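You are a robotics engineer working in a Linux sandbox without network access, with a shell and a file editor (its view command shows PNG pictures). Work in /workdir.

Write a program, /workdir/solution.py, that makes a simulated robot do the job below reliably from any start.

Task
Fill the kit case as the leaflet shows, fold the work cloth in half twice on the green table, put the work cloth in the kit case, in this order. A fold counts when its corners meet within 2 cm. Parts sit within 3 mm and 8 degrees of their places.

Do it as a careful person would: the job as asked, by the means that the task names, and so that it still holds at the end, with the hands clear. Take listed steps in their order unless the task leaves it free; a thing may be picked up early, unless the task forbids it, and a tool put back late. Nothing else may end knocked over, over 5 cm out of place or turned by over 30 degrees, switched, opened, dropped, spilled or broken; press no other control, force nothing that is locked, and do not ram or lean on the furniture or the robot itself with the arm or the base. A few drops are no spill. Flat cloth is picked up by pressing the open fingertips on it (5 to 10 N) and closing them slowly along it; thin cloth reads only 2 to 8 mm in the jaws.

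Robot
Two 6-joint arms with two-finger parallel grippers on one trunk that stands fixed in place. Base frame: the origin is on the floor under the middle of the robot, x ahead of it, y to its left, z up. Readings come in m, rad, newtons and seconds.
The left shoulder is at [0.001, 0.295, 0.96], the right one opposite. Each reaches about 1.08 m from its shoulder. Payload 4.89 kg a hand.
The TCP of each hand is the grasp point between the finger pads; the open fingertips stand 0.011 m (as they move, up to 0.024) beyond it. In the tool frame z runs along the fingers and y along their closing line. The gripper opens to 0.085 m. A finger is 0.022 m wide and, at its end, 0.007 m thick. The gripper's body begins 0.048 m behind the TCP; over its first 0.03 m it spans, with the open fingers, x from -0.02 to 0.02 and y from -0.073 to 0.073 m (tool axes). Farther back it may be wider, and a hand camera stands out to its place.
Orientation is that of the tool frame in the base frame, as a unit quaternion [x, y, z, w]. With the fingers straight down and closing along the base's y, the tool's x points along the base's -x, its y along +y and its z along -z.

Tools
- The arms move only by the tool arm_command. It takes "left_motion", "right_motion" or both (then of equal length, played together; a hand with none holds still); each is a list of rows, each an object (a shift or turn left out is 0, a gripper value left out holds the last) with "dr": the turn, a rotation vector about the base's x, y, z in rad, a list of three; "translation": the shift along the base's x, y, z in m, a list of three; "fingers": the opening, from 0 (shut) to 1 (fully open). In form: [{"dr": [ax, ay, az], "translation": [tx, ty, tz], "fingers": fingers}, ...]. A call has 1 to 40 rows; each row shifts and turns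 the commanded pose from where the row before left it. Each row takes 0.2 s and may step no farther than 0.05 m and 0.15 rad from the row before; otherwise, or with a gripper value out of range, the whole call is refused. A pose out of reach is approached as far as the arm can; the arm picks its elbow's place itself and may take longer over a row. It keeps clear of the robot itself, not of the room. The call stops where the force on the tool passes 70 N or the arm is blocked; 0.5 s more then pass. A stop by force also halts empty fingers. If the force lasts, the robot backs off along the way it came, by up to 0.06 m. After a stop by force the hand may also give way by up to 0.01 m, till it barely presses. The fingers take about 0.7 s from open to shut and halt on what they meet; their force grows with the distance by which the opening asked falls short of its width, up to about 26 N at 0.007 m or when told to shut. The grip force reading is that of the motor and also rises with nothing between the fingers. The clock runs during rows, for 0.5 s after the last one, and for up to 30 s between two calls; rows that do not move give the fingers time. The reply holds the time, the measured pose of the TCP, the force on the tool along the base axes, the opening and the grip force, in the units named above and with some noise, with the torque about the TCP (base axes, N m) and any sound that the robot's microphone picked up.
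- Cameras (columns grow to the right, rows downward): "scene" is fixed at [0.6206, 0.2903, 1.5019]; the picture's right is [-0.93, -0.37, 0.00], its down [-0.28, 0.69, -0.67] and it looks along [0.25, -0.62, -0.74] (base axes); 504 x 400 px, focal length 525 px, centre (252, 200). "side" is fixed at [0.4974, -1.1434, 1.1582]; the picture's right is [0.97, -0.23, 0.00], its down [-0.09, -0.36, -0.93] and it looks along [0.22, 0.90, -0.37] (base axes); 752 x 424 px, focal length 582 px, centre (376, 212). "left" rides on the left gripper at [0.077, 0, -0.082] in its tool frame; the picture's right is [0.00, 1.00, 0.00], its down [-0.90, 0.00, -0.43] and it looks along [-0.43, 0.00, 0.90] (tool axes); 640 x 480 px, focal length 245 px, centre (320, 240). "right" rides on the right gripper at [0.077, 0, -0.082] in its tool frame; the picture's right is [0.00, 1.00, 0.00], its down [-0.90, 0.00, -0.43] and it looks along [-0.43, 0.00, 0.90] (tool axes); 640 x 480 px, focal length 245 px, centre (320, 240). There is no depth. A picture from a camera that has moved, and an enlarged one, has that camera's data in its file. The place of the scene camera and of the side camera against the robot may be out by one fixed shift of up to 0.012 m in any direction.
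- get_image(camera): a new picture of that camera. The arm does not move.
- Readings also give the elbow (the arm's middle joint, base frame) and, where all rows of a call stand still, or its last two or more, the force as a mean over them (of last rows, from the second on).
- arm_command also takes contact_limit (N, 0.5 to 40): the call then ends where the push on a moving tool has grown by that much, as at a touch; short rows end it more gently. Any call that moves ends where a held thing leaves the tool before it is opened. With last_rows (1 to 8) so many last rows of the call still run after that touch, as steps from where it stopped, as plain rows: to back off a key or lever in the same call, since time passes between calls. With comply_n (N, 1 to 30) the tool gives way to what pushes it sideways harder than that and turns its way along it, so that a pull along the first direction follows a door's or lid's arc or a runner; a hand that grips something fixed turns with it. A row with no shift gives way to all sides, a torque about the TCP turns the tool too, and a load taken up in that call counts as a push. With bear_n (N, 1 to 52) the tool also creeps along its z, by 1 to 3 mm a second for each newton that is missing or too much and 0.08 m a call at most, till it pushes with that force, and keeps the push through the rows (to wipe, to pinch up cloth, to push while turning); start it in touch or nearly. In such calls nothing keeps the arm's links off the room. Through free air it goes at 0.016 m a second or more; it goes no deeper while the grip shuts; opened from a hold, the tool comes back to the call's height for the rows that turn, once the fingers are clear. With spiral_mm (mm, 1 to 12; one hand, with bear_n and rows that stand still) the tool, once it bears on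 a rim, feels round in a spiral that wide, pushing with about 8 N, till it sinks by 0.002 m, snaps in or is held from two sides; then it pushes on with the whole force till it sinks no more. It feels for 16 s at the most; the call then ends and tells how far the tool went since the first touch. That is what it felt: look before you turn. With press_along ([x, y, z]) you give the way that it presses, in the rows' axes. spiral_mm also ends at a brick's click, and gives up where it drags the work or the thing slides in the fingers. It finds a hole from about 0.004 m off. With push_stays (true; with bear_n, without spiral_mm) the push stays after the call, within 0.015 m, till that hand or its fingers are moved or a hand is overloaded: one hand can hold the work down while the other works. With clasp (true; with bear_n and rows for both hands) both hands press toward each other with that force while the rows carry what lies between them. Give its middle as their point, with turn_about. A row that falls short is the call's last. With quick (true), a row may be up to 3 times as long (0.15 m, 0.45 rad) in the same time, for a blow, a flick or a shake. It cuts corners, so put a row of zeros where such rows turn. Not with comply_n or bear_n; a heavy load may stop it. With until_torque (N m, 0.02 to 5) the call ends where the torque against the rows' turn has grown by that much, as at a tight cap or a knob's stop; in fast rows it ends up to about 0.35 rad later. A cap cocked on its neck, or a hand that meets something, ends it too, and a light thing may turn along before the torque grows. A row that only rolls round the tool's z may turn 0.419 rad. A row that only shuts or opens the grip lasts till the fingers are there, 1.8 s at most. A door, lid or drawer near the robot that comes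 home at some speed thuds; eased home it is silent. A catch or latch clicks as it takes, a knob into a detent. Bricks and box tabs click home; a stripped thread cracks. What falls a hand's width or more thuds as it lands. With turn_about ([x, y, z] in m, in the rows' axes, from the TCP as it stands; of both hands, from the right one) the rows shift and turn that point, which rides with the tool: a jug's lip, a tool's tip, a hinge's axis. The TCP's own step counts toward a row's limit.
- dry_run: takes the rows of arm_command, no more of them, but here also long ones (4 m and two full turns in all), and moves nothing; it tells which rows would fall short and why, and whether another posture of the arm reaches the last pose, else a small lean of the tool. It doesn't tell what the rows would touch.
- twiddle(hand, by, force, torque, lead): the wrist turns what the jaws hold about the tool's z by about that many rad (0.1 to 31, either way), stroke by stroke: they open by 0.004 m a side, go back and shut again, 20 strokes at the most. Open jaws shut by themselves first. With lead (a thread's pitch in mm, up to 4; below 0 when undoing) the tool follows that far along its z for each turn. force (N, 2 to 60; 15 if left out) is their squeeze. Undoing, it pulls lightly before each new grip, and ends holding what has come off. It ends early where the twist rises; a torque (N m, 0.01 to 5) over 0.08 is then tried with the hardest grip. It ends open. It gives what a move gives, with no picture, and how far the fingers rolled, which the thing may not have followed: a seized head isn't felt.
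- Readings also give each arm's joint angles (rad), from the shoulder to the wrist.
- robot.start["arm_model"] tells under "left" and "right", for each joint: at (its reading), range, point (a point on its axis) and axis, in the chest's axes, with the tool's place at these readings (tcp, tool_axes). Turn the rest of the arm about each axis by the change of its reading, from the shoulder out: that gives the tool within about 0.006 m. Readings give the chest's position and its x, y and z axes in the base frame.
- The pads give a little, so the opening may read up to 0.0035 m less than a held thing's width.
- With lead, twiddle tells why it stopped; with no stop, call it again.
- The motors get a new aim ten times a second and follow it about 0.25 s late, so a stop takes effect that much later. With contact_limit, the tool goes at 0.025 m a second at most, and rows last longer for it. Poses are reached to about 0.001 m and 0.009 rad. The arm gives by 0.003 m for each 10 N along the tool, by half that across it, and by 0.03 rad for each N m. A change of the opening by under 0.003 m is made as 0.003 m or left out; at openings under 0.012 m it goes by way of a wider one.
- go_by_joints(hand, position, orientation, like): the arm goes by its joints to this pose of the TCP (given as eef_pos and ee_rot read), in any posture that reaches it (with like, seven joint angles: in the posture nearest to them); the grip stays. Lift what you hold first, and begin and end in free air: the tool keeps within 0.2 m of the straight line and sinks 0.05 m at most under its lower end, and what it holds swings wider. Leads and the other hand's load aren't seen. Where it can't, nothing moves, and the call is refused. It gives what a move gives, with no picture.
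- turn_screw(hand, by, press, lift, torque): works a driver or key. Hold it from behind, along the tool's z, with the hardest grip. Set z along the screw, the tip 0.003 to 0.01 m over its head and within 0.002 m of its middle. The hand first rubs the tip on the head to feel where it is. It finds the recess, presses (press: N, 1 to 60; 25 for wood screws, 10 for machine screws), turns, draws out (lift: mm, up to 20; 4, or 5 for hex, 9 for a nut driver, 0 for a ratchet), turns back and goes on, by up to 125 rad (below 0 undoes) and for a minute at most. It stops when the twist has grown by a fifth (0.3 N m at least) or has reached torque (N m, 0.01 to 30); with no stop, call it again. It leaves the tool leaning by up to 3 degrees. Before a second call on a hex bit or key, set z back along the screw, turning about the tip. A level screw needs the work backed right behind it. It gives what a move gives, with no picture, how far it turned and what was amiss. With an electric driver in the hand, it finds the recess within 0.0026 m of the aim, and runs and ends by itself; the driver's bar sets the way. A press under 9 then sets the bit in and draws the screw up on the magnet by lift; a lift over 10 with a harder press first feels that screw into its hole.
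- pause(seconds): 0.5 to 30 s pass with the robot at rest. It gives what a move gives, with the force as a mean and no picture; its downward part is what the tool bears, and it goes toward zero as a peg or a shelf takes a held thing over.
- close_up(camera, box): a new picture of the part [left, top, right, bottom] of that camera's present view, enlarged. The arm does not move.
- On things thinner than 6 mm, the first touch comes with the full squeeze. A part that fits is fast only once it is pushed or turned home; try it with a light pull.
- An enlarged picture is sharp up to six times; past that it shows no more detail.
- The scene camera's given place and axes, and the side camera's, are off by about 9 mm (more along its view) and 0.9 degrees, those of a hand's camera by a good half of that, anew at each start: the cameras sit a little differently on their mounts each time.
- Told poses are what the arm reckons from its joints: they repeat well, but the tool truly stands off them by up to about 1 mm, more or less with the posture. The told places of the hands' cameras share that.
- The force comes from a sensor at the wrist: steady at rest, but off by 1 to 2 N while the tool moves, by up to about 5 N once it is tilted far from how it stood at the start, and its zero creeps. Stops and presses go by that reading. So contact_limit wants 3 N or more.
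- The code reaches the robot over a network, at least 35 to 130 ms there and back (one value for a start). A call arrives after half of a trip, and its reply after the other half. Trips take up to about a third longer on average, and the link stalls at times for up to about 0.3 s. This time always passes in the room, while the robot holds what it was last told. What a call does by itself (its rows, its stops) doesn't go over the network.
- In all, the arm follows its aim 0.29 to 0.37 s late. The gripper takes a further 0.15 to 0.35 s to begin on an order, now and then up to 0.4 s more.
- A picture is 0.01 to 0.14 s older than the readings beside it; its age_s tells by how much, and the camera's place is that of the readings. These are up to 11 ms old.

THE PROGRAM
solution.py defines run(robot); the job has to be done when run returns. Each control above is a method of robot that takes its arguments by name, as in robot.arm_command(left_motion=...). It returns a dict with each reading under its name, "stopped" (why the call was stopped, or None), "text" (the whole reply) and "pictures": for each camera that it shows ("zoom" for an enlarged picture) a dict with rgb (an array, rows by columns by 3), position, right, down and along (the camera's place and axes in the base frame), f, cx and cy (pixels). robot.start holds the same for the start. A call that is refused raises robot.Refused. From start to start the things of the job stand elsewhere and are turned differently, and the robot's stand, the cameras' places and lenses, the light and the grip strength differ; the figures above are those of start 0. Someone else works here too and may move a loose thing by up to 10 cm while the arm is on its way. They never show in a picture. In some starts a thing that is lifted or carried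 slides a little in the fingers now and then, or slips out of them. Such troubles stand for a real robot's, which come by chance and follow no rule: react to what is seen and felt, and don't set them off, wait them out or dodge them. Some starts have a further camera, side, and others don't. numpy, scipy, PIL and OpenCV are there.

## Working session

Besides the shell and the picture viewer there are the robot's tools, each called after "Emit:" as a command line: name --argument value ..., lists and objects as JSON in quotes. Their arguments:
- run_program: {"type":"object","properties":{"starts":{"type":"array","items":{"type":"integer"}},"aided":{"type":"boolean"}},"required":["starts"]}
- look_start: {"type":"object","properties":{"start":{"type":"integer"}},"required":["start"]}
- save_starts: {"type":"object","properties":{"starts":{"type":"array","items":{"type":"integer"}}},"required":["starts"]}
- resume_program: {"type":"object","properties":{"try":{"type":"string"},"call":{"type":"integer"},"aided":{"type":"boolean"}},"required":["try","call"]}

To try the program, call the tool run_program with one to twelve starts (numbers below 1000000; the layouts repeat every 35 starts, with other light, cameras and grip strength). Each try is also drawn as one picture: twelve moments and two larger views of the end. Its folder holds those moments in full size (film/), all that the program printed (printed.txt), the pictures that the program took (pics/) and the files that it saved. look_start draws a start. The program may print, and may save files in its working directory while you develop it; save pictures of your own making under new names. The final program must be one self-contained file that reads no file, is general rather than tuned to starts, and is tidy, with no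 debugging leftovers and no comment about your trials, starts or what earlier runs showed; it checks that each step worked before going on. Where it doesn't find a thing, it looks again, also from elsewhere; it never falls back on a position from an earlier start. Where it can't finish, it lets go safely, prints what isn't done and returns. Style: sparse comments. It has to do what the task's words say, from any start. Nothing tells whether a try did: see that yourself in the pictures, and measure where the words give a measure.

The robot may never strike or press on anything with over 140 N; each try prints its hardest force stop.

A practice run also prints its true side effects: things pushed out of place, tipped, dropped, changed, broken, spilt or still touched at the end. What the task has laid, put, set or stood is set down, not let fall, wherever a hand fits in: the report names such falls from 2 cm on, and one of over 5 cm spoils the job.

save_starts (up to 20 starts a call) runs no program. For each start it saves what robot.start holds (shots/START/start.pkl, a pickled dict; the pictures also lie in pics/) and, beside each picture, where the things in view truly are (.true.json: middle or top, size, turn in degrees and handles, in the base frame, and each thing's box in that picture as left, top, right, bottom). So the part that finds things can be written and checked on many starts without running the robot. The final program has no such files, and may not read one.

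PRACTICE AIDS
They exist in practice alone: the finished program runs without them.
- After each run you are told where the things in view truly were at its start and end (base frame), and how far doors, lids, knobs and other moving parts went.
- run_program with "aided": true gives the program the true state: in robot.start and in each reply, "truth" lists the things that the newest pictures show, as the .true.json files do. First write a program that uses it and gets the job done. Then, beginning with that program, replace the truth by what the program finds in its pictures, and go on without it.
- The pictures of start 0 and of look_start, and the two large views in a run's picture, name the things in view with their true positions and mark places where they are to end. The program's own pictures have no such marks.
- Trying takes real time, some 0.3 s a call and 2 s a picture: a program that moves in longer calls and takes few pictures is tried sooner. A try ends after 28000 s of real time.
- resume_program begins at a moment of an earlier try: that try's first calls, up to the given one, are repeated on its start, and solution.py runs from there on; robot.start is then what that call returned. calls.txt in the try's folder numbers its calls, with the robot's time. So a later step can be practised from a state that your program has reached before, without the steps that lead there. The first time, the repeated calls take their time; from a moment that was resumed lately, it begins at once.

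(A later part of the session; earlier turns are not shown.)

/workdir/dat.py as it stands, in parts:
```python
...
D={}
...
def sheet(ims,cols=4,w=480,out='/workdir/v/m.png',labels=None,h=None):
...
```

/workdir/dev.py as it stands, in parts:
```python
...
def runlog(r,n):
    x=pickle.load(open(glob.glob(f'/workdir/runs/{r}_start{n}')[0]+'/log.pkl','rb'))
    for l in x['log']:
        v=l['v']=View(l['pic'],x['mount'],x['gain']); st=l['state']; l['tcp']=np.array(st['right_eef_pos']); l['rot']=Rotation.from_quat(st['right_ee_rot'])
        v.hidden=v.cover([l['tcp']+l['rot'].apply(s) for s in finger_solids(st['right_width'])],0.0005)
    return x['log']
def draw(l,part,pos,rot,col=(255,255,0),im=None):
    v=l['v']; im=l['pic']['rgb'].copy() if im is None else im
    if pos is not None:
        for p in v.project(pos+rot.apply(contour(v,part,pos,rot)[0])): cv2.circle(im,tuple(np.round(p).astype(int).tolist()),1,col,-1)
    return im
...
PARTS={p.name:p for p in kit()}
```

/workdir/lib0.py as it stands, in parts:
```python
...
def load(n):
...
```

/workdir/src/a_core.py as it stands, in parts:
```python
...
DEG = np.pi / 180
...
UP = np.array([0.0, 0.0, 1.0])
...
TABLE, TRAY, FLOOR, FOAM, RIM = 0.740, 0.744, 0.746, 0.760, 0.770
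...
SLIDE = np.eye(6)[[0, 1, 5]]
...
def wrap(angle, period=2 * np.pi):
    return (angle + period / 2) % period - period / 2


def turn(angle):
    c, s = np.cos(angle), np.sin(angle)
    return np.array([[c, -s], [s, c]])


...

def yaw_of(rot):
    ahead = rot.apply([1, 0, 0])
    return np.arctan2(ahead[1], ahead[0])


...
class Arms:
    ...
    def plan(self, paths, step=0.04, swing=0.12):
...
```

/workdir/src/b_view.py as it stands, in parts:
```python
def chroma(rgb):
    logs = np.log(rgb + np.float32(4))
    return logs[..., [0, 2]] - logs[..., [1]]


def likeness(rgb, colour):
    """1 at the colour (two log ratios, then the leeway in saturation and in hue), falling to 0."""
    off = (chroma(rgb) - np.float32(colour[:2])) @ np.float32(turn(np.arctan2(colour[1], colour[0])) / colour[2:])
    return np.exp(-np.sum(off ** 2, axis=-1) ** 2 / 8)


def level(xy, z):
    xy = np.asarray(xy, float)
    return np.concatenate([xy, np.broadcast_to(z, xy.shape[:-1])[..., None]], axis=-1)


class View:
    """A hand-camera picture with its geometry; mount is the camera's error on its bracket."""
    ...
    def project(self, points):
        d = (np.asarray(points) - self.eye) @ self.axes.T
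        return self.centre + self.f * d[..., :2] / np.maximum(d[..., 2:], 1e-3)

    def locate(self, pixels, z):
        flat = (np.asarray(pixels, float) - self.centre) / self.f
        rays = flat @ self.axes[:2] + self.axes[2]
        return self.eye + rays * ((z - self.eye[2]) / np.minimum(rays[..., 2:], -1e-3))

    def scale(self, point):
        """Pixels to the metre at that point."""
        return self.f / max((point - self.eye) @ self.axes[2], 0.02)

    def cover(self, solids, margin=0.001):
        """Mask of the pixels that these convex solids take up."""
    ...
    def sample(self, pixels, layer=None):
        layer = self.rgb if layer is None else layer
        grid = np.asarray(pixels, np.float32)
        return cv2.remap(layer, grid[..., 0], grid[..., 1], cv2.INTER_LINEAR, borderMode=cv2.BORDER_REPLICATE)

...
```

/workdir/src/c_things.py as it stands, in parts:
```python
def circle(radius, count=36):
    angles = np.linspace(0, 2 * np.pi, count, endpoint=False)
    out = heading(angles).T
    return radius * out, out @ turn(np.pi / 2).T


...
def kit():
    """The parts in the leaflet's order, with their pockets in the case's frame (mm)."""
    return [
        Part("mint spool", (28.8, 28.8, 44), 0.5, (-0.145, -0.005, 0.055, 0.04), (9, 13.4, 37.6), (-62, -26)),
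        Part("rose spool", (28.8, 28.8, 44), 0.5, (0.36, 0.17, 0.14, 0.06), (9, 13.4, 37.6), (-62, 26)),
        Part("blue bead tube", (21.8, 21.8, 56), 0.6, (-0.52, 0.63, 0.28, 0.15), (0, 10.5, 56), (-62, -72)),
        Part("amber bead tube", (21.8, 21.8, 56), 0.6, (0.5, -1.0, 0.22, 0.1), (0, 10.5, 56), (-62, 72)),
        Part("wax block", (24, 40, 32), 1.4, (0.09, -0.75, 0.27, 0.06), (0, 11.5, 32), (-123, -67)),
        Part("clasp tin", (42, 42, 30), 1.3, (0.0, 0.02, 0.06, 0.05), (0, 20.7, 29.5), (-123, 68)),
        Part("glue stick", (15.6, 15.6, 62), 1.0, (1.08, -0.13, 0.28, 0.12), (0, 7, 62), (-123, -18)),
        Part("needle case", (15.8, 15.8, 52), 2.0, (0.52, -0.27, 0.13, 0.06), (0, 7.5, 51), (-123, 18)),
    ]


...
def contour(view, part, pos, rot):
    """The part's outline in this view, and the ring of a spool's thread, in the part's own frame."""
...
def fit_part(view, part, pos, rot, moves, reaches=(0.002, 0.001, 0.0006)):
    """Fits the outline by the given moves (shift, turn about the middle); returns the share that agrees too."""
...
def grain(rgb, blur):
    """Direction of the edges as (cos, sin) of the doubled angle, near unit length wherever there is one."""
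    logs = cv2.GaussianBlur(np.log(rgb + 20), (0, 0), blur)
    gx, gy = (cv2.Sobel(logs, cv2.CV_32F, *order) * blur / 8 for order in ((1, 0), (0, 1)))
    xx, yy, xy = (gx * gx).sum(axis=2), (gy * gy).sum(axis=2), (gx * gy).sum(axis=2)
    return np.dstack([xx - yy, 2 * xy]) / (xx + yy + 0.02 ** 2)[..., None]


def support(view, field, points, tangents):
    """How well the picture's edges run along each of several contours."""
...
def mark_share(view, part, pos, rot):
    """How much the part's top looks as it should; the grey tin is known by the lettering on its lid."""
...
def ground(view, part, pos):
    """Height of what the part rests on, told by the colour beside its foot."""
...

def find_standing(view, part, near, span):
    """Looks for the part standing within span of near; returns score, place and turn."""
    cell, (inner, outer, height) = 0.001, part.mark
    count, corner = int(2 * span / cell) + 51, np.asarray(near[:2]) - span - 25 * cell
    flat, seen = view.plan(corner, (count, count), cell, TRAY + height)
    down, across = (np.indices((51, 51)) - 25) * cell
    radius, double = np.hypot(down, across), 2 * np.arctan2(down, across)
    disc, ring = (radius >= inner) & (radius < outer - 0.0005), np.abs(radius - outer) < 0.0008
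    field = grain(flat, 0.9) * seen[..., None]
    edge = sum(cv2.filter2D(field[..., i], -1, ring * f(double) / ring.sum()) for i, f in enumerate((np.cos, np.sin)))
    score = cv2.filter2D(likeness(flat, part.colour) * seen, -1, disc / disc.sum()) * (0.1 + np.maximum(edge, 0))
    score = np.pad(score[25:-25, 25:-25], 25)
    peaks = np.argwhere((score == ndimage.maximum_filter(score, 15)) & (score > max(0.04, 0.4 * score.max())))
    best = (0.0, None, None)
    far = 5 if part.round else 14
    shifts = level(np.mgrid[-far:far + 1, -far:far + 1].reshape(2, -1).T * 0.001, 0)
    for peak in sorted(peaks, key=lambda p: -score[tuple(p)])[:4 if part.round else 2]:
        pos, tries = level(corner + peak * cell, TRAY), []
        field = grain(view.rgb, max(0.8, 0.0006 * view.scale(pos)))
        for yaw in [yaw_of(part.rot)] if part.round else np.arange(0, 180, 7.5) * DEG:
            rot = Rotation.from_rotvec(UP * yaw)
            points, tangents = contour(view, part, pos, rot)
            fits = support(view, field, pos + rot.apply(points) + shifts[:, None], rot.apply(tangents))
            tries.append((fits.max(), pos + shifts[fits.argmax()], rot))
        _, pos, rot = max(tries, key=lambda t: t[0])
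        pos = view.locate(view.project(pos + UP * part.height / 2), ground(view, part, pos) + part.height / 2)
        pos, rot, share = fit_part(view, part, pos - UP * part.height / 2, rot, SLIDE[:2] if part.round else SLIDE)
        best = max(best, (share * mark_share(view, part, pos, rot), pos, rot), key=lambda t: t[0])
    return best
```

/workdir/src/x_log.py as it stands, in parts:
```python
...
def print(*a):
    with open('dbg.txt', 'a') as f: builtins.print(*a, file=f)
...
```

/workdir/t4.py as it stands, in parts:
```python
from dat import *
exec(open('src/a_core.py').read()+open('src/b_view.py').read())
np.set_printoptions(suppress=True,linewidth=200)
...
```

```bash
cd /workdir && cat dev.py t6.py t10.py an.py mont.py m2.py; ls runs | tail -20; ls runs/032*/ | head; cat f0.py
```

```text
from dat import *
import time
exec(''.join(open(f).read() for f in sorted(glob.glob('/workdir/src/[a-w]_*.py'))))
np.set_printoptions(suppress=True,linewidth=200)
NAMES=['mint kit spool','rose kit spool','blue bead tube','amber bead tube','wax block','clasp tin','glue stick','needle case']
def runlog(r,n):
    x=pickle.load(open(glob.glob(f'/workdir/runs/{r}_start{n}')[0]+'/log.pkl','rb'))
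    for l in x['log']:
        v=l['v']=View(l['pic'],x['mount'],x['gain']); st=l['state']; l['tcp']=np.array(st['right_eef_pos']); l['rot']=Rotation.from_quat(st['right_ee_rot'])
        v.hidden=v.cover([l['tcp']+l['rot'].apply(s) for s in finger_solids(st['right_width'])],0.0005)
    return x['log']
def draw(l,part,pos,rot,col=(255,255,0),im=None):
    v=l['v']; im=l['pic']['rgb'].copy() if im is None else im
    if pos is not None:
        for p in v.project(pos+rot.apply(contour(v,part,pos,rot)[0])): cv2.circle(im,tuple(np.round(p).astype(int).tolist()),1,col,-1)
    return im
def heldpose(l):
    rot=Rotation.from_quat(l['state']['right_ee_rot']); return np.array(l['state']['right_eef_pos'])+rot.apply(l['held'][0]),rot*l['held'][1]
PARTS={p.name:p for p in kit()}
from dev import *
MO=pickle.load(open('mounts.pkl','rb')); E={}; G={}
for n in D:
    t0=time.process_time(); V=D[n]['v']; T=D[n]['T']; parts=kit()
    gain=balance(View(V['survey']['pic'],np.zeros(6))); G[n]=gain
    case=find_case(View(V['survey']['pic'],np.zeros(6),gain),(0.8,-0.2),0.3); k=T['kit case']; c0=np.r_[k['centre'][:2],(k['yaw']+90)*DEG]
    e0=(np.r_[case.xy,case.yaw]-c0)*[1e3,1e3,57.3]
    views=[View(V['cal%d'%i]['pic'],np.zeros(6),gain) for i in range(4)]
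    mo,case=fit_mount(views,case,parts)
    res=[]
    for v in views:
        p,f,nr=case.measure(v,[],0.002); r=case.misfit(v,p,f,nr)/v.scale(level(case.xy,FOAM))*1e3
        res.append(np.c_[p,r])
    res=np.vstack(res); E.setdefault('w',[]).append(res)
    print(n,gain.round(2),e0.round(1),((np.r_[case.xy,case.yaw]-c0)*[1e3,1e3,57.3]).round(1),((mo-MO[n])*[1e3,1e3,1e3,57,57,57]).round(2),round(time.process_time()-t0,1))
    for part,k in zip(parts,NAMES):
        c=np.array(T[k]['centre']); row=[]
        for tag,near,span in(('survey',(0.8,-0.05),0.2),('tray',(0.8,-0.05),0.2),(k,c+0.01,0.06)):
            v=View(V[tag]['pic'],mo,gain); s,pos,rot=find_standing(v,part,near,span)
            row+=[s,np.linalg.norm(pos[:2]-c[:2])*1e3 if pos is not None else 99]
        row.append((fit_part(v,part,pos,rot,np.eye(6)[:3])[0][2]-TRAY)*1e3)
        E.setdefault(k,[]).append(row)
w=np.vstack(E['w'])
for name,m in(('near',w[:,0]<-0.154),('far',w[:,0]>-0.032),('left',w[:,1]>0.094),('right',w[:,1]<-0.094)):
    print(name,[(z,(m&(w[:,2]==z)).sum(),np.percentile(w[m&(w[:,2]==z),3],[25,50,75]).round(2)) for z in(FOAM,RIM) if (m&(w[:,2]==z)).any()])
for k in NAMES: e=np.array(E[k]); print(k.ljust(16),'min',e.min(0).round(2),'max',e.max(0).round(2))
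pickle.dump(G,open('gains.pkl','wb'))
from dev import *
for r,n in(('032',2),('032',5),('032',14),('032',18),('032',33)):
    L=runlog(r,n); parts=kit(); x=pickle.load(open(f'runs/{r}_start{n}/log.pkl','rb'))
    i=[k for k,l in enumerate(L) if l['tag']][0]; views=[l['v'] for l in L[i-6:i-1]]; c=Case(*L[i]['case'])
    for v in views: v.remount(np.zeros(6))
    mo,c=fit_mount(views,c,parts); print(n,((mo-x['mount'])*[1e3,1e3,1e3,57,57,57]).round(2),[c.refine(v,parts,(0.0008,)) for v in views])
    seen=set(); out=[]
    for l in L:
        if l['tag'].startswith('pick'):
            k=list(PARTS).index(l['tag'][5:]); t=l['T'][NAMES[k]]
            if k==4 and l['state']['right_width']<0.06:
                s,pos,rot=find_standing(l['v'],parts[k],np.array(t['centre'])+0.004,0.03); out.append(('wax',round(s,2),((pos[:2]-t['centre'][:2])*1e3).round(1).tolist()))
        if l['tag'].startswith('place') and l['tag'] not in seen:
            seen.add(l['tag']); k=list(PARTS).index(l['tag'][6:]); T=l['T']['kit case']; tc=Case(T['centre'][:2],(T['yaw']+90)*DEG)
            for j,p in enumerate(parts):
                p.seated=j<k; p.pos=level(tc.world(p.pocket),FLOOR) if j<k else None; p.rot=Rotation.from_rotvec(UP*tc.yaw)
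            parts[k].pos,parts[k].rot=heldpose(l); es=[]
            for d in((0,0),(.0015,0),(0,-.0015)):
                c=Case(l['case'][0]+d,l['case'][1]); cnt=c.refine(l['v'],parts,(0.0025,0.0012,0.0008)); es.append(c.world(parts[k].pocket)-tc.world(parts[k].pocket))
            out.append((cnt,(es[0]*1e3).round(1).tolist(),round(np.ptp(es,axis=0).max()*1e3,1),round((c.yaw-tc.yaw)/DEG,1)))
    print('  ',str(out).replace('np.float64','').replace(', ',' '))
import sys,glob,re
import numpy as np
def nums(s): return [float(x) for x in re.findall(r'-?\d+\.?\d*',s)]
for d in sorted(glob.glob(f'runs/{sys.argv[1]}_start*'),key=lambda d:int(d.split('start')[-1])):
    t=open(d+'/dbg.txt').read(); blocks=re.split(r'\n(?=\w)',t); print('==',d,blocks[0][:60]); ok=0
    for b in blocks[1:]:
        L=b.split('\n'); bad=len(L)>9 or 'False' in b or not L[0].endswith(']') or 'place True' not in b
        for l in L:
            n=nums(l)
            if 'held:' in l and (max(map(abs,n[:3]))>3.5 or n[3]>1 or max(map(abs,n[4:7]))>1.2): bad=True
            if 'seat' in l and abs(n[4])>2: bad=True
            if 'stop' in l and 'touch' not in l: bad=True
        if bad: print(L[0],'|',' | '.join(re.sub(r' +',' ',l.strip()).replace('. ',' ').replace('[ ','[')[:150] for l in L[1:] if not(('spot 0.03 True' in l or 'confirm True' in l) and max(map(abs,nums(l.split('True')[1])[:3]))<3.5) and 'place True' not in l))
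        else: ok+=1
    print('  plain:',ok)
import sys,glob
from PIL import Image,ImageDraw
def mont(files,out,cols=4,w=480):
    ims=[Image.open(f).convert('RGB') for f in files]
    h=int(w*0.75); rows=(len(ims)+cols-1)//cols
    W=Image.new('RGB',(cols*w,rows*h))
    for i,(f,im) in enumerate(zip(files,ims)):
        s=min(w/im.width,h/im.height); im=im.resize((int(im.width*s),int(im.height*s)),Image.LANCZOS)
        ImageDraw.Draw(im).text((3,3),f.split('/')[-1][:-4],fill='yellow',font_size=16)
        W.paste(im,((i%cols)*w,(i//cols)*h))
    W.save(out)
if __name__=='__main__':
    d=glob.glob(f'runs/{sys.argv[1]}*')[0]
    fs=[f for f in sorted(glob.glob(d+'/pics/*.png')) if '/000_' not in f]
    a=sys.argv[2] if len(sys.argv)>2 else ':'
    fs=eval(f'fs[{a}]') if ':' in a else [fs[int(i)] for i in a.split(',')]
    mont(fs,'v/m.png',int(sys.argv[3]) if len(sys.argv)>3 else 4,int(sys.argv[4]) if len(sys.argv)>4 else 400)
    print(len(fs))
from mont import *
import os
r=sys.argv[1]; ns=sys.argv[2].split(','); idx=[int(i) for i in sys.argv[3].split(',')]
fs=[]
for n in ns:
    f=[f for f in sorted(glob.glob(f'runs/{r}_start{n}/pics/*.png')) if '/000_' not in f]
    fs+=[f[min(i,len(f)-1)] for i in idx]
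mont(fs,'v/m.png',int(sys.argv[5]) if len(sys.argv)>5 else len(idx),int(sys.argv[4]) if len(sys.argv)>4 else 320)
026_start6
027_start0
028_start1
028_start14
028_start18
028_start19
028_start2
028_start22
028_start33
028_start5
028_start6
029_start0
030_start0
031_start0
032_start1
032_start14
032_start18
032_start2
032_start33
032_start5
runs/032_start1/:
calls.txt
dbg.txt
film
film.png
log.pkl
pics
printed.txt
solution.py

Z=0.741
def Rz(a): return R.from_rotvec([0,0,a])
def ori(t,th,yaw=0): return Rz(yaw)*R.from_rotvec([0,-np.radians(th),0])*tool(np.pi/2,-np.radians(t))
def side(th,yaw=0): return Rz(yaw)*R.from_rotvec([np.radians(th),0,0])*DOWN
class Res(Two):
    def __init__(s,robot):
        Bot.__init__(s,robot); s.cams={}; s.n=-1; s.pic('side'); s.T=truth(s.last); s.pic('scene'); s.T.update(truth(s.last)); s.c0=np.array(s.T['work cloth']['centre']); s.see('start')
def slide(b,g,yaw,way):
    b.tipmove([([g[0],g[1],0.80],tool(yaw)),([g[0],g[1],0.745],tool(yaw))],fingers=1)
    b.tipmove([([g[0],g[1],0.72],tool(yaw))],contact_limit=3.5)
    rows=[{'fingers':1}]*2
    for g2,yaw2 in way:
        d=(np.array(g2)-g)*[1,1,0]; n=int(np.ceil(max(np.linalg.norm(d)/0.015,abs(yaw2-yaw)/0.08,1)))
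        rows+=[{'translation':(d/n).tolist(),'dr':[0,0,(yaw2-yaw)/n]}]*n; g,yaw=np.array(g2),yaw2
    b.rows(rows,bear_n=4)
    p,r=b.pose(); b.move(p+[0,0,0.06],r)
def limits(T):
    edge=T['green table_top']['top'][0]-0.33
    k=T['kit case']; a=np.radians(k['yaw']+90); ky=min((Rz(a).apply([x,-0.1,0])+k['centre'])[1] for x in(-0.16,0.04))
    return edge,ky
def twofold(b,gl,gr,t,tr,w,xs,force=8,the=50,dz=0.022,shut=0):
    robot=b.r
    if b.pose('left')[0][1]>0:
        b.both([(([0.45,0.0,1.0],ori(t/2,0,-np.pi/2)),(gr+[0,-0.05,0.15],ori(tr/2,0,-0.7))),((gl+[-0.05,0.05,0.2],ori(t,0,-0.5)),(gr+[0,-0.03,0.12],ori(tr,0)))],fl=0.5,fr=0.5)
    f=w/0.085; ll=0.011*np.sin(np.radians(t)); lr=0.011*np.sin(np.radians(-tr)); gl=gl-[0,0.011*np.cos(np.radians(t)),0]
    if tr: gr=gr+[0,0.011*np.cos(np.radians(tr)),0]
    b.both([((gl+[0,0.01,0.08],ori(t,0)),(gr+[0,0,0.08],ori(tr,0))),((gl+[0,0,0.012+ll],ori(t,0)),(gr+[0,0,0.012+lr],ori(tr,0)))],fl=f,fr=f,tag='over'); print(gl,gr)
    b.tipmove([(gl-[0,0,0.01],ori(t,0))],contact_limit=3.5,hand='left'); b.tipmove([(gr-[0,0,0.01],ori(tr,0))],contact_limit=3.5)
    rows=[{'fingers':f}]*3+[{'fingers':float(x)} for x in np.linspace(f,shut/0.085,9)[1:]]+[{"fingers":shut/0.085}]*4
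    b.st=robot.arm_command(left_motion=rows,right_motion=rows,bear_n=force,press_along=[0,0,-1]); print(b.st['left_width'],b.st['right_width'],b.st['left_contact_force'],b.st['right_contact_force'])
    b.see('pr',half=0.25)
    L0,R0=b.tip('left'),b.tip()
    def go(pts,**kw):
        b.both([((np.array([x,L0[1],z+L0[2]]),ori(t,th)),(np.array([x,R0[1]+0.001,z+R0[2]]),ori(tr,th))) for x,z,th in pts],**kw)
    x0=R0[0]
    go([(x0,0.06,10),(xs-0.01,0.14,35),(xs,0.13,40)],step=0.02); b.see('hang',half=0.25)
    go([(xs-0.01,0.105,40),(xs-0.06,0.08,45),(xs-0.11,0.045,the),(xs-0.14,dz,the)],step=0.012,tag='down'); b.see('down',half=0.25)
    n=R.from_rotvec([0,-np.radians(the),0]).apply([1,0,0])
    f=[{'fingers':0.1*(i+1),'translation':(n*0.003).tolist()} for i in range(4)]+[{'fingers':0.4}]*2
    b.st=robot.arm_command(left_motion=f,right_motion=f)
    go([(xs-0.17,0.04,the-5),(xs-0.18,0.10,30),(xs-0.17,0.15,20)],step=0.015); b.see('rel',half=0.25)
    ym=(L0[1]+R0[1])/2
    b.both([(([0.5,-0.1,1.0],ori(t/2,0,-0.5)),([xs-0.07,R0[1],0.9],ori(0,0,-0.7))),(([0.45,0.2,1.0],DOWN),([xs-0.07,ym,0.9],DOWN))],fr=1,fl=1); b.pic('right',[140,80,500,350])
def lay(b,end,yaw,floor,dz=0.022,th=50,extra=0.03):
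    v=np.array([-np.sin(yaw),np.cos(yaw),0]); e=np.array([end[0],end[1],floor])
    def go(pts,**kw): b.tipmove([(e+v*d+[0,0,z],side(t,yaw)) for d,z,t in pts],**kw)
    go([(0.11+extra,0.17,20)],step=0.025); go([(0.11+extra,0.13,40)],step=0.012); b.see('hang')
    go([(0.10+extra,0.105,40),(0.08,0.08,45),(0.03,0.045,th),(0,dz,th)],step=0.012); b.see('down')
    n=side(th,yaw).apply([0,1,0])
    b.rows([{'fingers':0.1*(i+1),'translation':(n*0.003).tolist()} for i in range(4)]+[{'fingers':0.4}]*2)
    go([(-0.025,dz+0.03,th),(-0.025,0.15,10)],step=0.015); b.see('rel')
def carry(b,edge,th=42,dy=0):
    K=np.array(truth(b.last)['work cloth']['corners']); print(K.tolist()); K=K[np.argsort(K[:,0])[:2]]; y=K[:,1].mean()+dy
    rot=lambda t:R.from_rotvec([0,-np.radians(t),0])*tool(-np.pi/2)
    n=R.from_rotvec([0,-np.radians(th),0]).apply([1,0,0]); w=0.06
    low=np.array([edge-0.007,y,Z+0.006])
    b.tipmove([([edge-0.03,y,0.86],rot(20)),(low+[-0.045,0,0.03]+n*w/2,rot(th-8)),(low+[-0.04,0,-0.03]+n*w/2,rot(th-3))],fingers=w/0.085,tag='pre')
    b.tipmove([(low+[-0.012,0,-0.028]+n*w/2,rot(th)),(low+n*w/2,rot(th))],step=0.01); b.see('under')
    b.rows([{'fingers':float(f),'translation':(-n*(w-0.008)/2/8).tolist()} for f in np.linspace(w,0,9)[1:]/0.085]+[{'fingers':0}]*3,tag='shut'); b.see('shut')
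    p=b.tip()
    b.tipmove([(p+[0.01,0,0.05],rot(th-10)),(p+[0.06,0,0.13],rot(0)),(p+[0.08,0,0.2],rot(0))],step=0.015,tag='up'); b.see('up',half=0.3)
    k=b.T['kit case_top']; yaw=np.radians(k['yaw']+90); v=np.array([-np.sin(yaw),np.cos(yaw),0]); b.c0=np.array(k['top'])
    b.tipmove([(np.array([0.78,p[1],0.95]),tool(0)),(b.c0+v*0.06+[0,0,0.2],side(10,yaw))],step=0.025)
    lay(b,b.c0-v*0.055,yaw,0.747,dz=0.03,th=45,extra=0.0)
    b.move([b.c0[0],b.c0[1],0.92],DOWN,fingers=1); b.pic('right',[170,100,470,325])
def draw(b,w=0.04,h=0.052,lean=25,shift=1):
    edge,ky=limits(b.T); k=b.T['kit case_top']; yaw=np.radians(k['yaw']+90); v=np.array([-np.sin(yaw),np.cos(yaw),0]); bay=np.array(k['top'])*[1,1,0]+[0,0,Z]
    K=np.array(truth(b.last)['work cloth']['corners']); c=K.mean(0); K=K[np.argsort(K[:,0])]; e=unit((K[2:].mean(0)-K[:2].mean(0))*[1,1,0]); y0=np.arctan2(e[1],e[0])
    to=bay-v*(0.1+0.045+0.065); mid=np.array([edge+0.14,to[1],Z])
    slide(b,c,y0+np.pi/2,[(mid,y0+np.pi/2),(to,yaw)]); b.c0=to
    b.move([to[0],to[1],0.9],DOWN); b.see('slid'); K=np.array(truth(b.last)['work cloth']['corners']); K=K[np.argsort(K[:,1])[2:]]
    g=K.mean(0)-v*(w/2-0.006)
    b.pinch(g,tool(yaw),w,shift=-v*(w/2-0.005)*shift,n=10); b.see('pinch'); p=b.tip(); d0=(p-bay)@v; u=np.array([v[1],-v[0],0]); ox=(p-bay)@u
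    b.c0=bay-v*0.07
    def go(pts,**kw): b.tipmove([(bay+u*ox+v*d+[0,0,z],side(-t,yaw)) for d,z,t in pts],**kw)
    go([(d0+0.015,h*0.6,lean/2),(-0.125,h,lean)],step=0.012); b.see('lift')
    go([(-0.08,h,lean),(-0.04,h-0.012,lean)],step=0.012); b.see('over')
    b.c0=bay
    go([(0.02,0.03,lean),(0.052,0.022,lean)],step=0.012,tag='end'); b.see('in')
    b.rows([{'fingers':0.1*(i+1)} for i in range(4)]+[{'fingers':0.4}]*2)
    go([(0.06,0.06,lean),(0.06,0.12,0)],step=0.015); b.see('rel')
    b.move([bay[0],bay[1],0.92],DOWN,fingers=1); b.pic('right',[170,100,470,325])
```

View /workdir/start0/pics/000_scene.png

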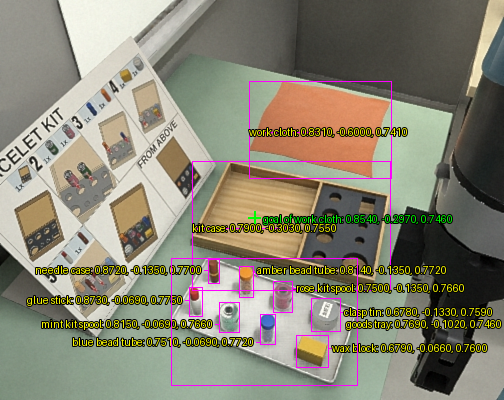

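```bash
cd /workdir && cat dat.py && cat > t11.py <<'E'
from dev import *
ims=[];lab=[]
for r,n in(('032',2),('032',5),('032',14),('032',18),('032',33),('031',0)):
    L=runlog(r,n); k=0
    for l in L:
        if l['tag']=='pick wax block' and k<2:
            t=l['T']['wax block']; k+=1
            im=np.clip(l['v'].rgb,0,255).astype(np.uint8); ims.append(im); lab.append(f"{n} {l['n']}")
sheet(ims,4,400,labels=lab)
E
python3 t11.py
```

```text
import pickle,glob,numpy as np,cv2
from PIL import Image,ImageDraw
D={}
for d in sorted(glob.glob('/workdir/runs/02[78]_start*')):
    n=int(d.split('start')[-1]); x=pickle.load(open(d+'/log.pkl','rb')); x['v']={l['tag']:l for l in x['log']}; D[n]=x
def sheet(ims,cols=4,w=480,out='/workdir/v/m.png',labels=None,h=None):
    h=h or int(w*0.75); rows=(len(ims)+cols-1)//cols; W=Image.new('RGB',(cols*w,rows*h))
    for i,a in enumerate(ims):
        a=np.asarray(a)
        if a.dtype==bool: a=a.astype(np.uint8)*255
        im=Image.fromarray(np.ascontiguousarray(a.astype(np.uint8))).convert('RGB'); s=min(w/im.width,h/im.height); im=im.resize((int(im.width*s),int(im.height*s)),Image.LANCZOS)
        if labels: ImageDraw.Draw(im).text((3,3),str(labels[i]),fill='yellow',font_size=16)
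        W.paste(im,((i%cols)*w,(i//cols)*h))
    W.save(out)
```

View /workdir/v/m.png

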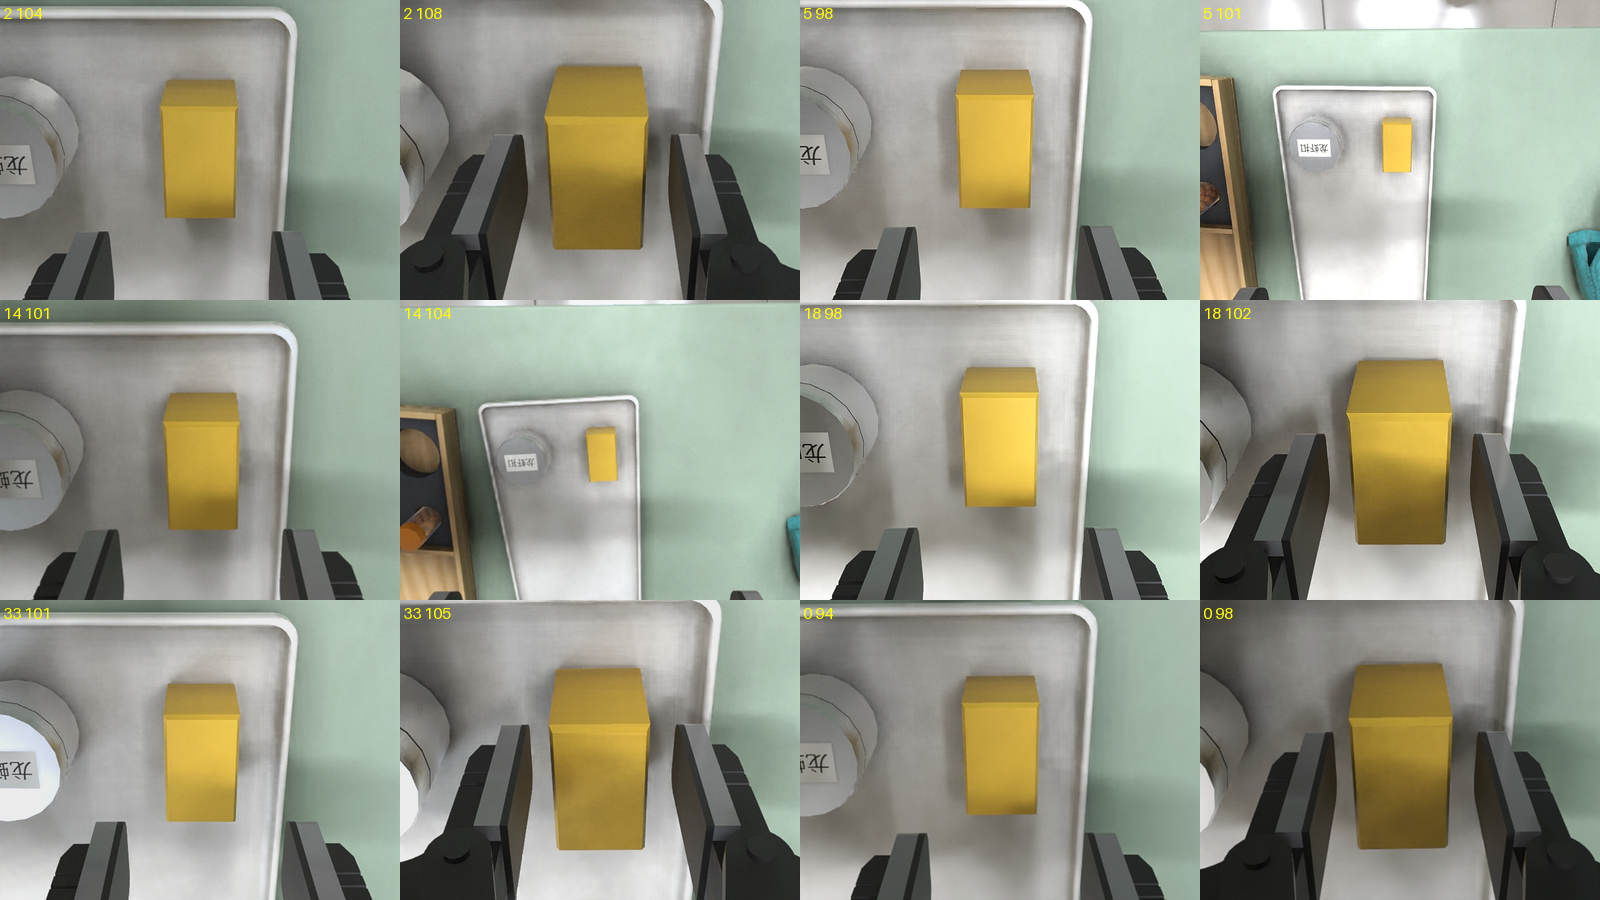

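```bash
cd /workdir && cat > t11.py <<'E'
from dev import *
ims=[];lab=[];P=PARTS['wax block']
for r,n in(('032',2),('032',5),('032',14)):
    L=runlog(r,n); k=0
    for l in L:
        if l['tag']=='pick wax block' and k<2:
            t=l['T']['wax block']; k+=1; print(t)
            pos=np.array(t['centre'])-UP*0.016; rot=Rotation.from_rotvec(UP*t['yaw']*DEG)
            im=draw(l,P,pos,rot,(255,0,0))
            ims.append(im); lab.append(f"{n} {l['n']}"); ims.append(likeness(l['v'].rgb,P.colour)*255); lab.append('')
sheet(ims,4,400,labels=lab)
E
python3 t11.py
```

```text
{'name': 'wax block', 'centre': [0.695, 0.086, 0.76], 'size': [0.04, 0.024, 0.032], 'yaw': 1.0, 'tilt': 0, 'foot_top_z': [0.744, 0.776]}
{'name': 'wax block', 'centre': [0.695, 0.086, 0.76], 'size': [0.04, 0.024, 0.032], 'yaw': 1.0, 'tilt': 0, 'foot_top_z': [0.744, 0.776]}
{'name': 'wax block', 'centre': [0.652, 0.04, 0.76], 'size': [0.04, 0.024, 0.032], 'yaw': -1.0, 'tilt': 0, 'foot_top_z': [0.744, 0.776]}
{'name': 'wax block', 'centre': [0.652, 0.04, 0.76], 'size': [0.04, 0.024, 0.032], 'yaw': -1.0, 'tilt': 0, 'foot_top_z': [0.744, 0.776]}
{'name': 'wax block', 'centre': [0.727, 0.03, 0.76], 'size': [0.04, 0.024, 0.032], 'yaw': 2.0, 'tilt': 0, 'foot_top_z': [0.744, 0.776]}
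{'name': 'wax block', 'centre': [0.727, 0.03, 0.76], 'size': [0.04, 0.024, 0.032], 'yaw': 2.0, 'tilt': 0, 'foot_top_z': [0.744, 0.776]}
```

View /workdir/v/m.png

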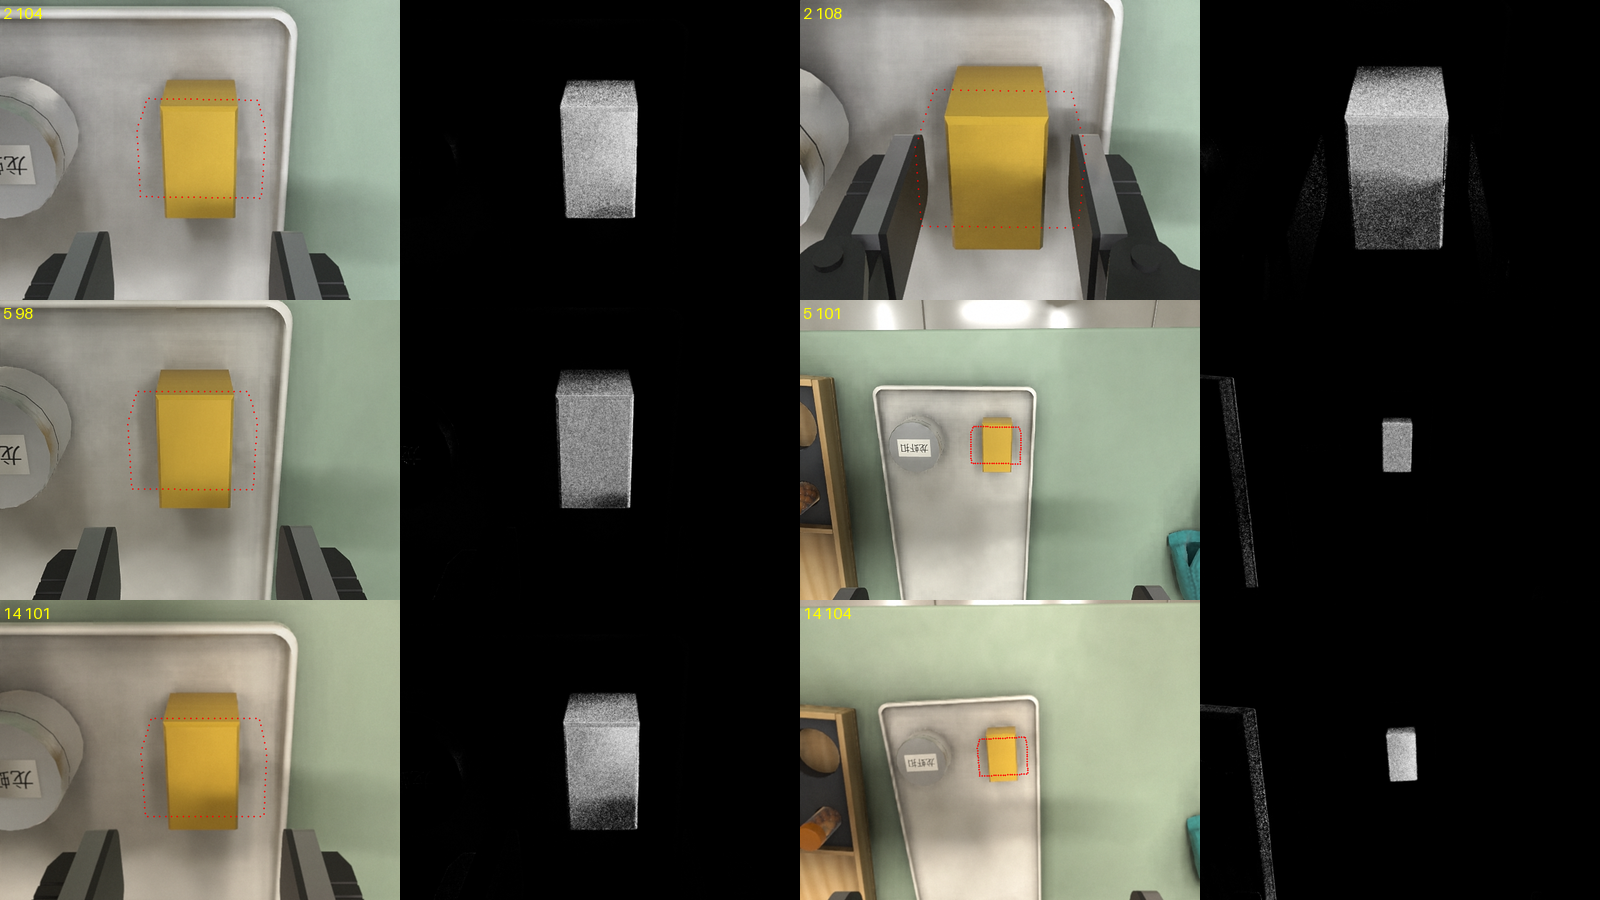

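```bash
cd /workdir && cat > t11.py <<'E'
from dev import *
P=PARTS['wax block']
for r,n in(('032',2),('032',5),('032',14),('032',18),('032',33),('031',0)):
    L=runlog(r,n); k=0
    for l in L:
        if l['tag']=='pick wax block' and k<2:
            t=l['T']['wax block']; k+=1
            pos=np.array(t['centre'])-UP*0.016; rot=Rotation.from_rotvec(UP*(t['yaw']+90)*DEG)
            m=cv2.erode(l['v'].cover([pos+rot.apply(P.solid)],0),np.ones((9,9)))>0
            c=chroma(cv2.GaussianBlur(l['v'].rgb,(0,0),1))[m]; print(n,np.percentile(c,[2,25,50,75,98],axis=0).round(2).T.tolist(), np.percentile(np.arctan2(c[:,1],c[:,0]),[2,50,98]).round(2))
E
python3 t11.py
```

```text
2 [[0.15, 0.17, 0.18, 0.18, 0.2], [-0.95, -0.9, -0.89, -0.87, -0.54]] [-1.39 -1.37 -1.29]
2 [[0.1, 0.18, 0.19, 0.21, 0.22], [-0.95, -0.9, -0.88, -0.83, -0.34]] [-1.39 -1.35 -1.27]
5 [[0.17, 0.19, 0.19, 0.19, 0.22], [-0.97, -0.92, -0.9, -0.87, -0.5]] [-1.38 -1.36 -1.24]
5 [[0.14, 0.18, 0.18, 0.19, 0.19], [-0.86, -0.84, -0.82, -0.81, -0.45]] [-1.36 -1.35 -1.27]
14 [[0.06, 0.18, 0.19, 0.19, 0.23], [-1.01, -0.96, -0.94, -0.91, -0.12]] [-1.39 -1.37 -1.2 ]
14 [[0.14, 0.17, 0.17, 0.18, 0.18], [-0.89, -0.88, -0.86, -0.85, -0.51]] [-1.39 -1.37 -1.3 ]
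18 [[0.13, 0.15, 0.17, 0.18, 0.2], [-0.97, -0.9, -0.87, -0.8, -0.47]] [-1.4  -1.38 -1.26]
18 [[0.16, 0.17, 0.18, 0.21, 0.22], [-0.96, -0.91, -0.87, -0.81, -0.56]] [-1.4  -1.35 -1.27]
33 [[0.15, 0.17, 0.18, 0.18, 0.18], [-0.95, -0.87, -0.86, -0.82, -0.56]] [-1.39 -1.37 -1.27]
33 [[0.05, 0.18, 0.19, 0.19, 0.21], [-0.96, -0.87, -0.82, -0.78, -0.11]] [-1.38 -1.35 -1.22]
0 [[0.17, 0.18, 0.19, 0.19, 0.22], [-0.96, -0.92, -0.9, -0.87, -0.5]] [-1.39 -1.36 -1.25]
0 [[0.1, 0.19, 0.2, 0.21, 0.22], [-0.98, -0.92, -0.84, -0.8, -0.23]] [-1.39 -1.33 -1.15]
```

```bash
cd /workdir && python3 - <<'E'
import re
s=open('src/c_things.py').read()
s=s.replace("(0.09, -0.75, 0.27, 0.06)","(0.16, -0.82, 0.27, 0.065)")
i=s.index('def find_standing'); 
s=s[:i]+'''def find_round(view, part, near, span):
    """Looks for a round part standing within span of near; returns score, place and turn."""
    cell, (inner, outer, height) = 0.001, part.mark
    count, corner = int(2 * span / cell) + 51, np.asarray(near[:2]) - span - 25 * cell
    flat, seen = view.plan(corner, (count, count), cell, TRAY + height)
    down, across = (np.indices((51, 51)) - 25) * cell
    radius, double = np.hypot(down, across), 2 * np.arctan2(down, across)
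    disc, ring = (radius >= inner) & (radius < outer - 0.0005), np.abs(radius - outer) < 0.0008
    field = grain(flat, 0.9) * seen[..., None]
    edge = sum(cv2.filter2D(field[..., i], -1, ring * f(double) / ring.sum()) for i, f in enumerate((np.cos, np.sin)))
    score = cv2.filter2D(likeness(flat, part.colour) * seen, -1, disc / disc.sum()) * (0.1 + np.maximum(edge, 0))
    score = np.pad(score[25:-25, 25:-25], 25)
    peaks = np.argwhere((score == ndimage.maximum_filter(score, 15)) & (score > max(0.04, 0.4 * score.max())))
    best, rot = (0.0, None, None), about_z(yaw_of(part.rot))
    shifts = level(np.mgrid[-5:6, -5:6].reshape(2, -1).T * 0.001, 0)
    for peak in sorted(peaks, key=lambda p: -score[tuple(p)])[:4]:
        pos = level(corner + peak * cell, TRAY)
        field = grain(view.rgb, max(0.8, 0.0006 * view.scale(pos)))
        points, tangents = contour(view, part, pos, rot)
        pos = pos + shifts[support(view, field, pos + rot.apply(points) + shifts[:, None], rot.apply(tangents)).argmax()]
        pos = view.locate(view.project(pos + UP * part.height / 2), ground(view, part, pos) + part.height / 2)
        pos, _, share = fit_part(view, part, pos - UP * part.height / 2, rot, SLIDE[:2])
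        best = max(best, (share * mark_share(view, part, pos, rot), pos, rot), key=lambda t: t[0])
    return best


def find_block(view, part, near, span):
    """Fits the block's outline to each patch of its colour; returns score, place and turn."""
    patches, count = ndimage.label(cv2.GaussianBlur(likeness(view.rgb, part.colour), (0, 0), 1.5) > 0.4)
    ways, best = circle(1, 24)[0], (0.0, None, None)
    for k in np.argsort(-np.bincount(patches.ravel())[1:])[:min(count, 3)]:
        pixels = np.argwhere(patches == k + 1)[:, ::-1]
        pos = view.locate(pixels.mean(axis=0), TRAY + part.height / 2) - UP * part.height / 2
        if np.abs(pos - near)[:2].max() > span + 0.01 or len(pixels) < (0.018 * view.scale(pos)) ** 2:
            continue
        z, extent = ground(view, part, pos), (pixels @ ways.T).max(axis=0)

        def misfit(q):
            return (view.project(level(q[:2], z) + about_z(q[2]).apply(part.solid)) @ ways.T).max(axis=0) - extent

        q = min((least_squares(misfit, [*pos[:2], yaw], loss="soft_l1", x_scale=[1, 1, 50]) for yaw in (0, 1, 2)),
                key=lambda fit: fit.cost).x
        pos, rot, share = fit_part(view, part, level(q[:2], z), about_z(q[2]), SLIDE, (0.0012, 0.0006))
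        best = max(best, (share * mark_share(view, part, pos, rot), pos, rot), key=lambda t: t[0])
    return best


def find_standing(view, part, near, span):
    return (find_round if part.round else find_block)(view, part, near, span)
'''
open('src/c_things.py','w').write(s)
s=open('src/a_core.py').read()
s=s.replace('''def yaw_of(rot):''','''def about_z(angle):
    return Rotation.from_rotvec(UP * angle)


def yaw_of(rot):''')
open('src/a_core.py','w').write(s)
E
cat > t11.py <<'E'
from dev import *
P=PARTS['wax block']
def test(v,t,near,span):
    t0=time.process_time(); s,pos,rot=find_standing(v,P,near,span)
    return (round(s,2),((pos[:3]-t['centre'][:3]+UP*.016)*1e3).round(1).tolist(),round(wrap(yaw_of(rot)/DEG-t['yaw']-90,180),1)) if pos is not None else None
for r,n in(('032',2),('032',5),('032',14),('032',18),('032',33),('031',0)):
    L=runlog(r,n); out=[]
    for l in L:
        if l['tag']=='pick wax block':
            t=l['T']['wax block']; out.append(test(l['v'],t,np.array(t['centre'])+0.004,0.03))
    print(n,str(out[:4]).replace('np.float64',''))
MO=pickle.load(open('mounts.pkl','rb')); G=pickle.load(open('gains.pkl','rb'))
for n in D:
    V=D[n]['v']; t=D[n]['T']['wax block']
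    print(n,str([test(View(V[tag]['pic'],MO[n],G[n]),t,np.array([0.8,-0.05,0]),0.2) for tag in('survey','tray','wax block')]).replace('np.float64',''))
E
python3 t11.py
```

```text
2 [((0.57), [0.6, -0.6, -0.0], (0.6)), ((0.56), [0.2, -0.9, -0.0], (0.5))]
5 [((0.66), [-0.1, 0.7, -0.0], (0.1)), ((0.76), [2.4, 1.0, -0.0], (0.4)), ((0.64), [-0.4, 0.7, -0.0], (0.0)), ((0.85), [-0.7, 0.6, -0.0], (0.1))]
14 [((0.59), [-2.0, -0.6, -0.0], (0.5)), ((0.68), [-1.9, -0.5, -0.0], (0.3)), ((0.58), [-1.9, -0.7, -0.0], (0.6)), ((0.56), [-2.5, -0.6, -0.0], (0.6))]
18 [((0.58), [0.4, 0.5, -0.0], (0.1)), ((0.76), [0.5, 0.3, -0.0], (0.6))]
33 [((0.57), [-0.1, 0.9, -0.0], (0.4)), ((0.61), [0.1, 0.9, -0.0], (-0.2))]
0 [((0.55), [-0.1, 0.6, -0.0], (-0.7)), ((0.55), [-0.4, 0.9, -0.0], (-0.1))]
0 [((0.76), [0.4, 1.0, -0.0], (0.2)), ((0.79), [0.1, 0.4, -0.0], (-0.4)), ((0.65), [-0.2, 0.4, -0.0], (-0.4))]
1 [((0.48), [0.4, 1.0, -0.0], (0.4)), ((0.15), [2.0, -3.2, -0.0], (42.6)), ((0.71), [-0.0, 0.2, -0.0], (-0.3))]
14 [((0.33), [0.5, 2.6, -0.0], (23.7)), ((0.24), [4.7, -2.7, -0.0], (2.0)), ((0.53), [-2.3, -0.5, -0.0], (0.9))]
18 [((0.7), [0.9, 1.1, -0.0], (-0.4)), ((0.23), [5.0, 0.4, -0.0], (86.0)), ((0.92), [0.7, 0.6, -0.0], (0.0))]
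19 [((0.05), [2.8, -4.9, -0.0], (37.9)), ((0.44), [7.4, -2.6, -0.0], (-0.1)), ((0.81), [-0.9, -2.1, -0.0], (0.1))]
2 [((0.35), [-0.8, -0.7, -0.0], (0.6)), ((0.07), [4.6, -4.4, -0.0], (52.5)), ((0.75), [0.8, -0.3, -0.0], (1.0))]
22 [((0.86), [-2.7, 0.6, -0.0], (-0.2)), ((0.73), [-1.1, -1.1, -0.0], (0.5)), ((0.87), [-0.9, -0.5, -0.0], (0.6))]
33 [((0.33), [0.0, 0.2, -0.0], (-0.5)), ((0.2), [0.4, 0.6, -0.0], (-0.1)), ((0.75), [0.5, 0.7, -0.0], (-0.1))]
5 [((0.93), [-0.5, 0.3, -0.0], (-0.5)), ((0.59), [5.1, 0.5, -0.0], (-0.1)), ((0.64), [-0.2, 0.9, -0.0], (-0.2))]
6 [((0.21), [2.0, 3.4, -0.0], (21.5)), ((0.05), [3.2, -5.7, -0.0], (46.5)), ((0.69), [-0.9, -0.8, -0.0], (-0.2))]
```

```bash
cd /workdir && cat > t11.py <<'E'
from dev import *
P=PARTS['wax block']
MO=pickle.load(open('mounts.pkl','rb')); G=pickle.load(open('gains.pkl','rb')); ims=[]
def crop(v,im,c,h=0.04):
    p=v.project(np.array(c)); r=int(h*v.scale(np.array(c))); return cv2.getRectSubPix(im.astype(np.float32),(2*r,2*r),tuple(p.tolist()))
def show(v,t):
    s,pos,rot=find_standing(v,P,np.array(t['centre']),0.03); c=t['centre']
    im=crop(v,v.rgb,c); k=400/im.shape[0]; r=im.shape[0]; im=cv2.resize(im,(400,400),interpolation=cv2.INTER_CUBIC).clip(0,255).astype(np.uint8)
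    for p in v.project(pos+rot.apply(contour(v,P,pos,rot)[0])): cv2.circle(im,tuple(np.round((p-v.project(np.array(c))+(r-1)/2+.5)*k-.5).astype(int).tolist()),1,(255,0,0),-1)
    ims.append(im); ims.append(crop(v,likeness(v.rgb,P.colour)*255,c)); px=v.sample(v.project(np.array([[c]])+[0,0,.016])); print(px,chroma(px))
for n in (1,2,6,19):
    V=D[n]['v']; show(View(V['tray']['pic'],MO[n],G[n]),D[n]['T']['wax block'])
for n in (2,14):
    l=[l for l in runlog('032',n) if l['tag']=='pick wax block'][-1]; show(l['v'],l['T']['wax block'])
sheet(ims,4,400,h=400)
E
python3 t11.py
```

```text
[[[242.28166 225.83266 135.83589]]] [[[ 0.06912422 -0.49688196]]]
[[[233.17413 226.27657 139.83485]]] [[[ 0.02951384 -0.4706154 ]]]
[[[234.97849 231.0882  151.1149 ]]] [[[ 0.01641273 -0.41579485]]]
[[[206.53085 183.41318 108.8808 ]]] [[[ 0.1163168 -0.5069833]]]
[[[133.25296  106.35163   42.554874]]] [[[ 0.21815395 -0.8630402 ]]]
[[[121.915764  97.34676   38.161827]]] [[[ 0.21706533 -0.87703276]]]
```

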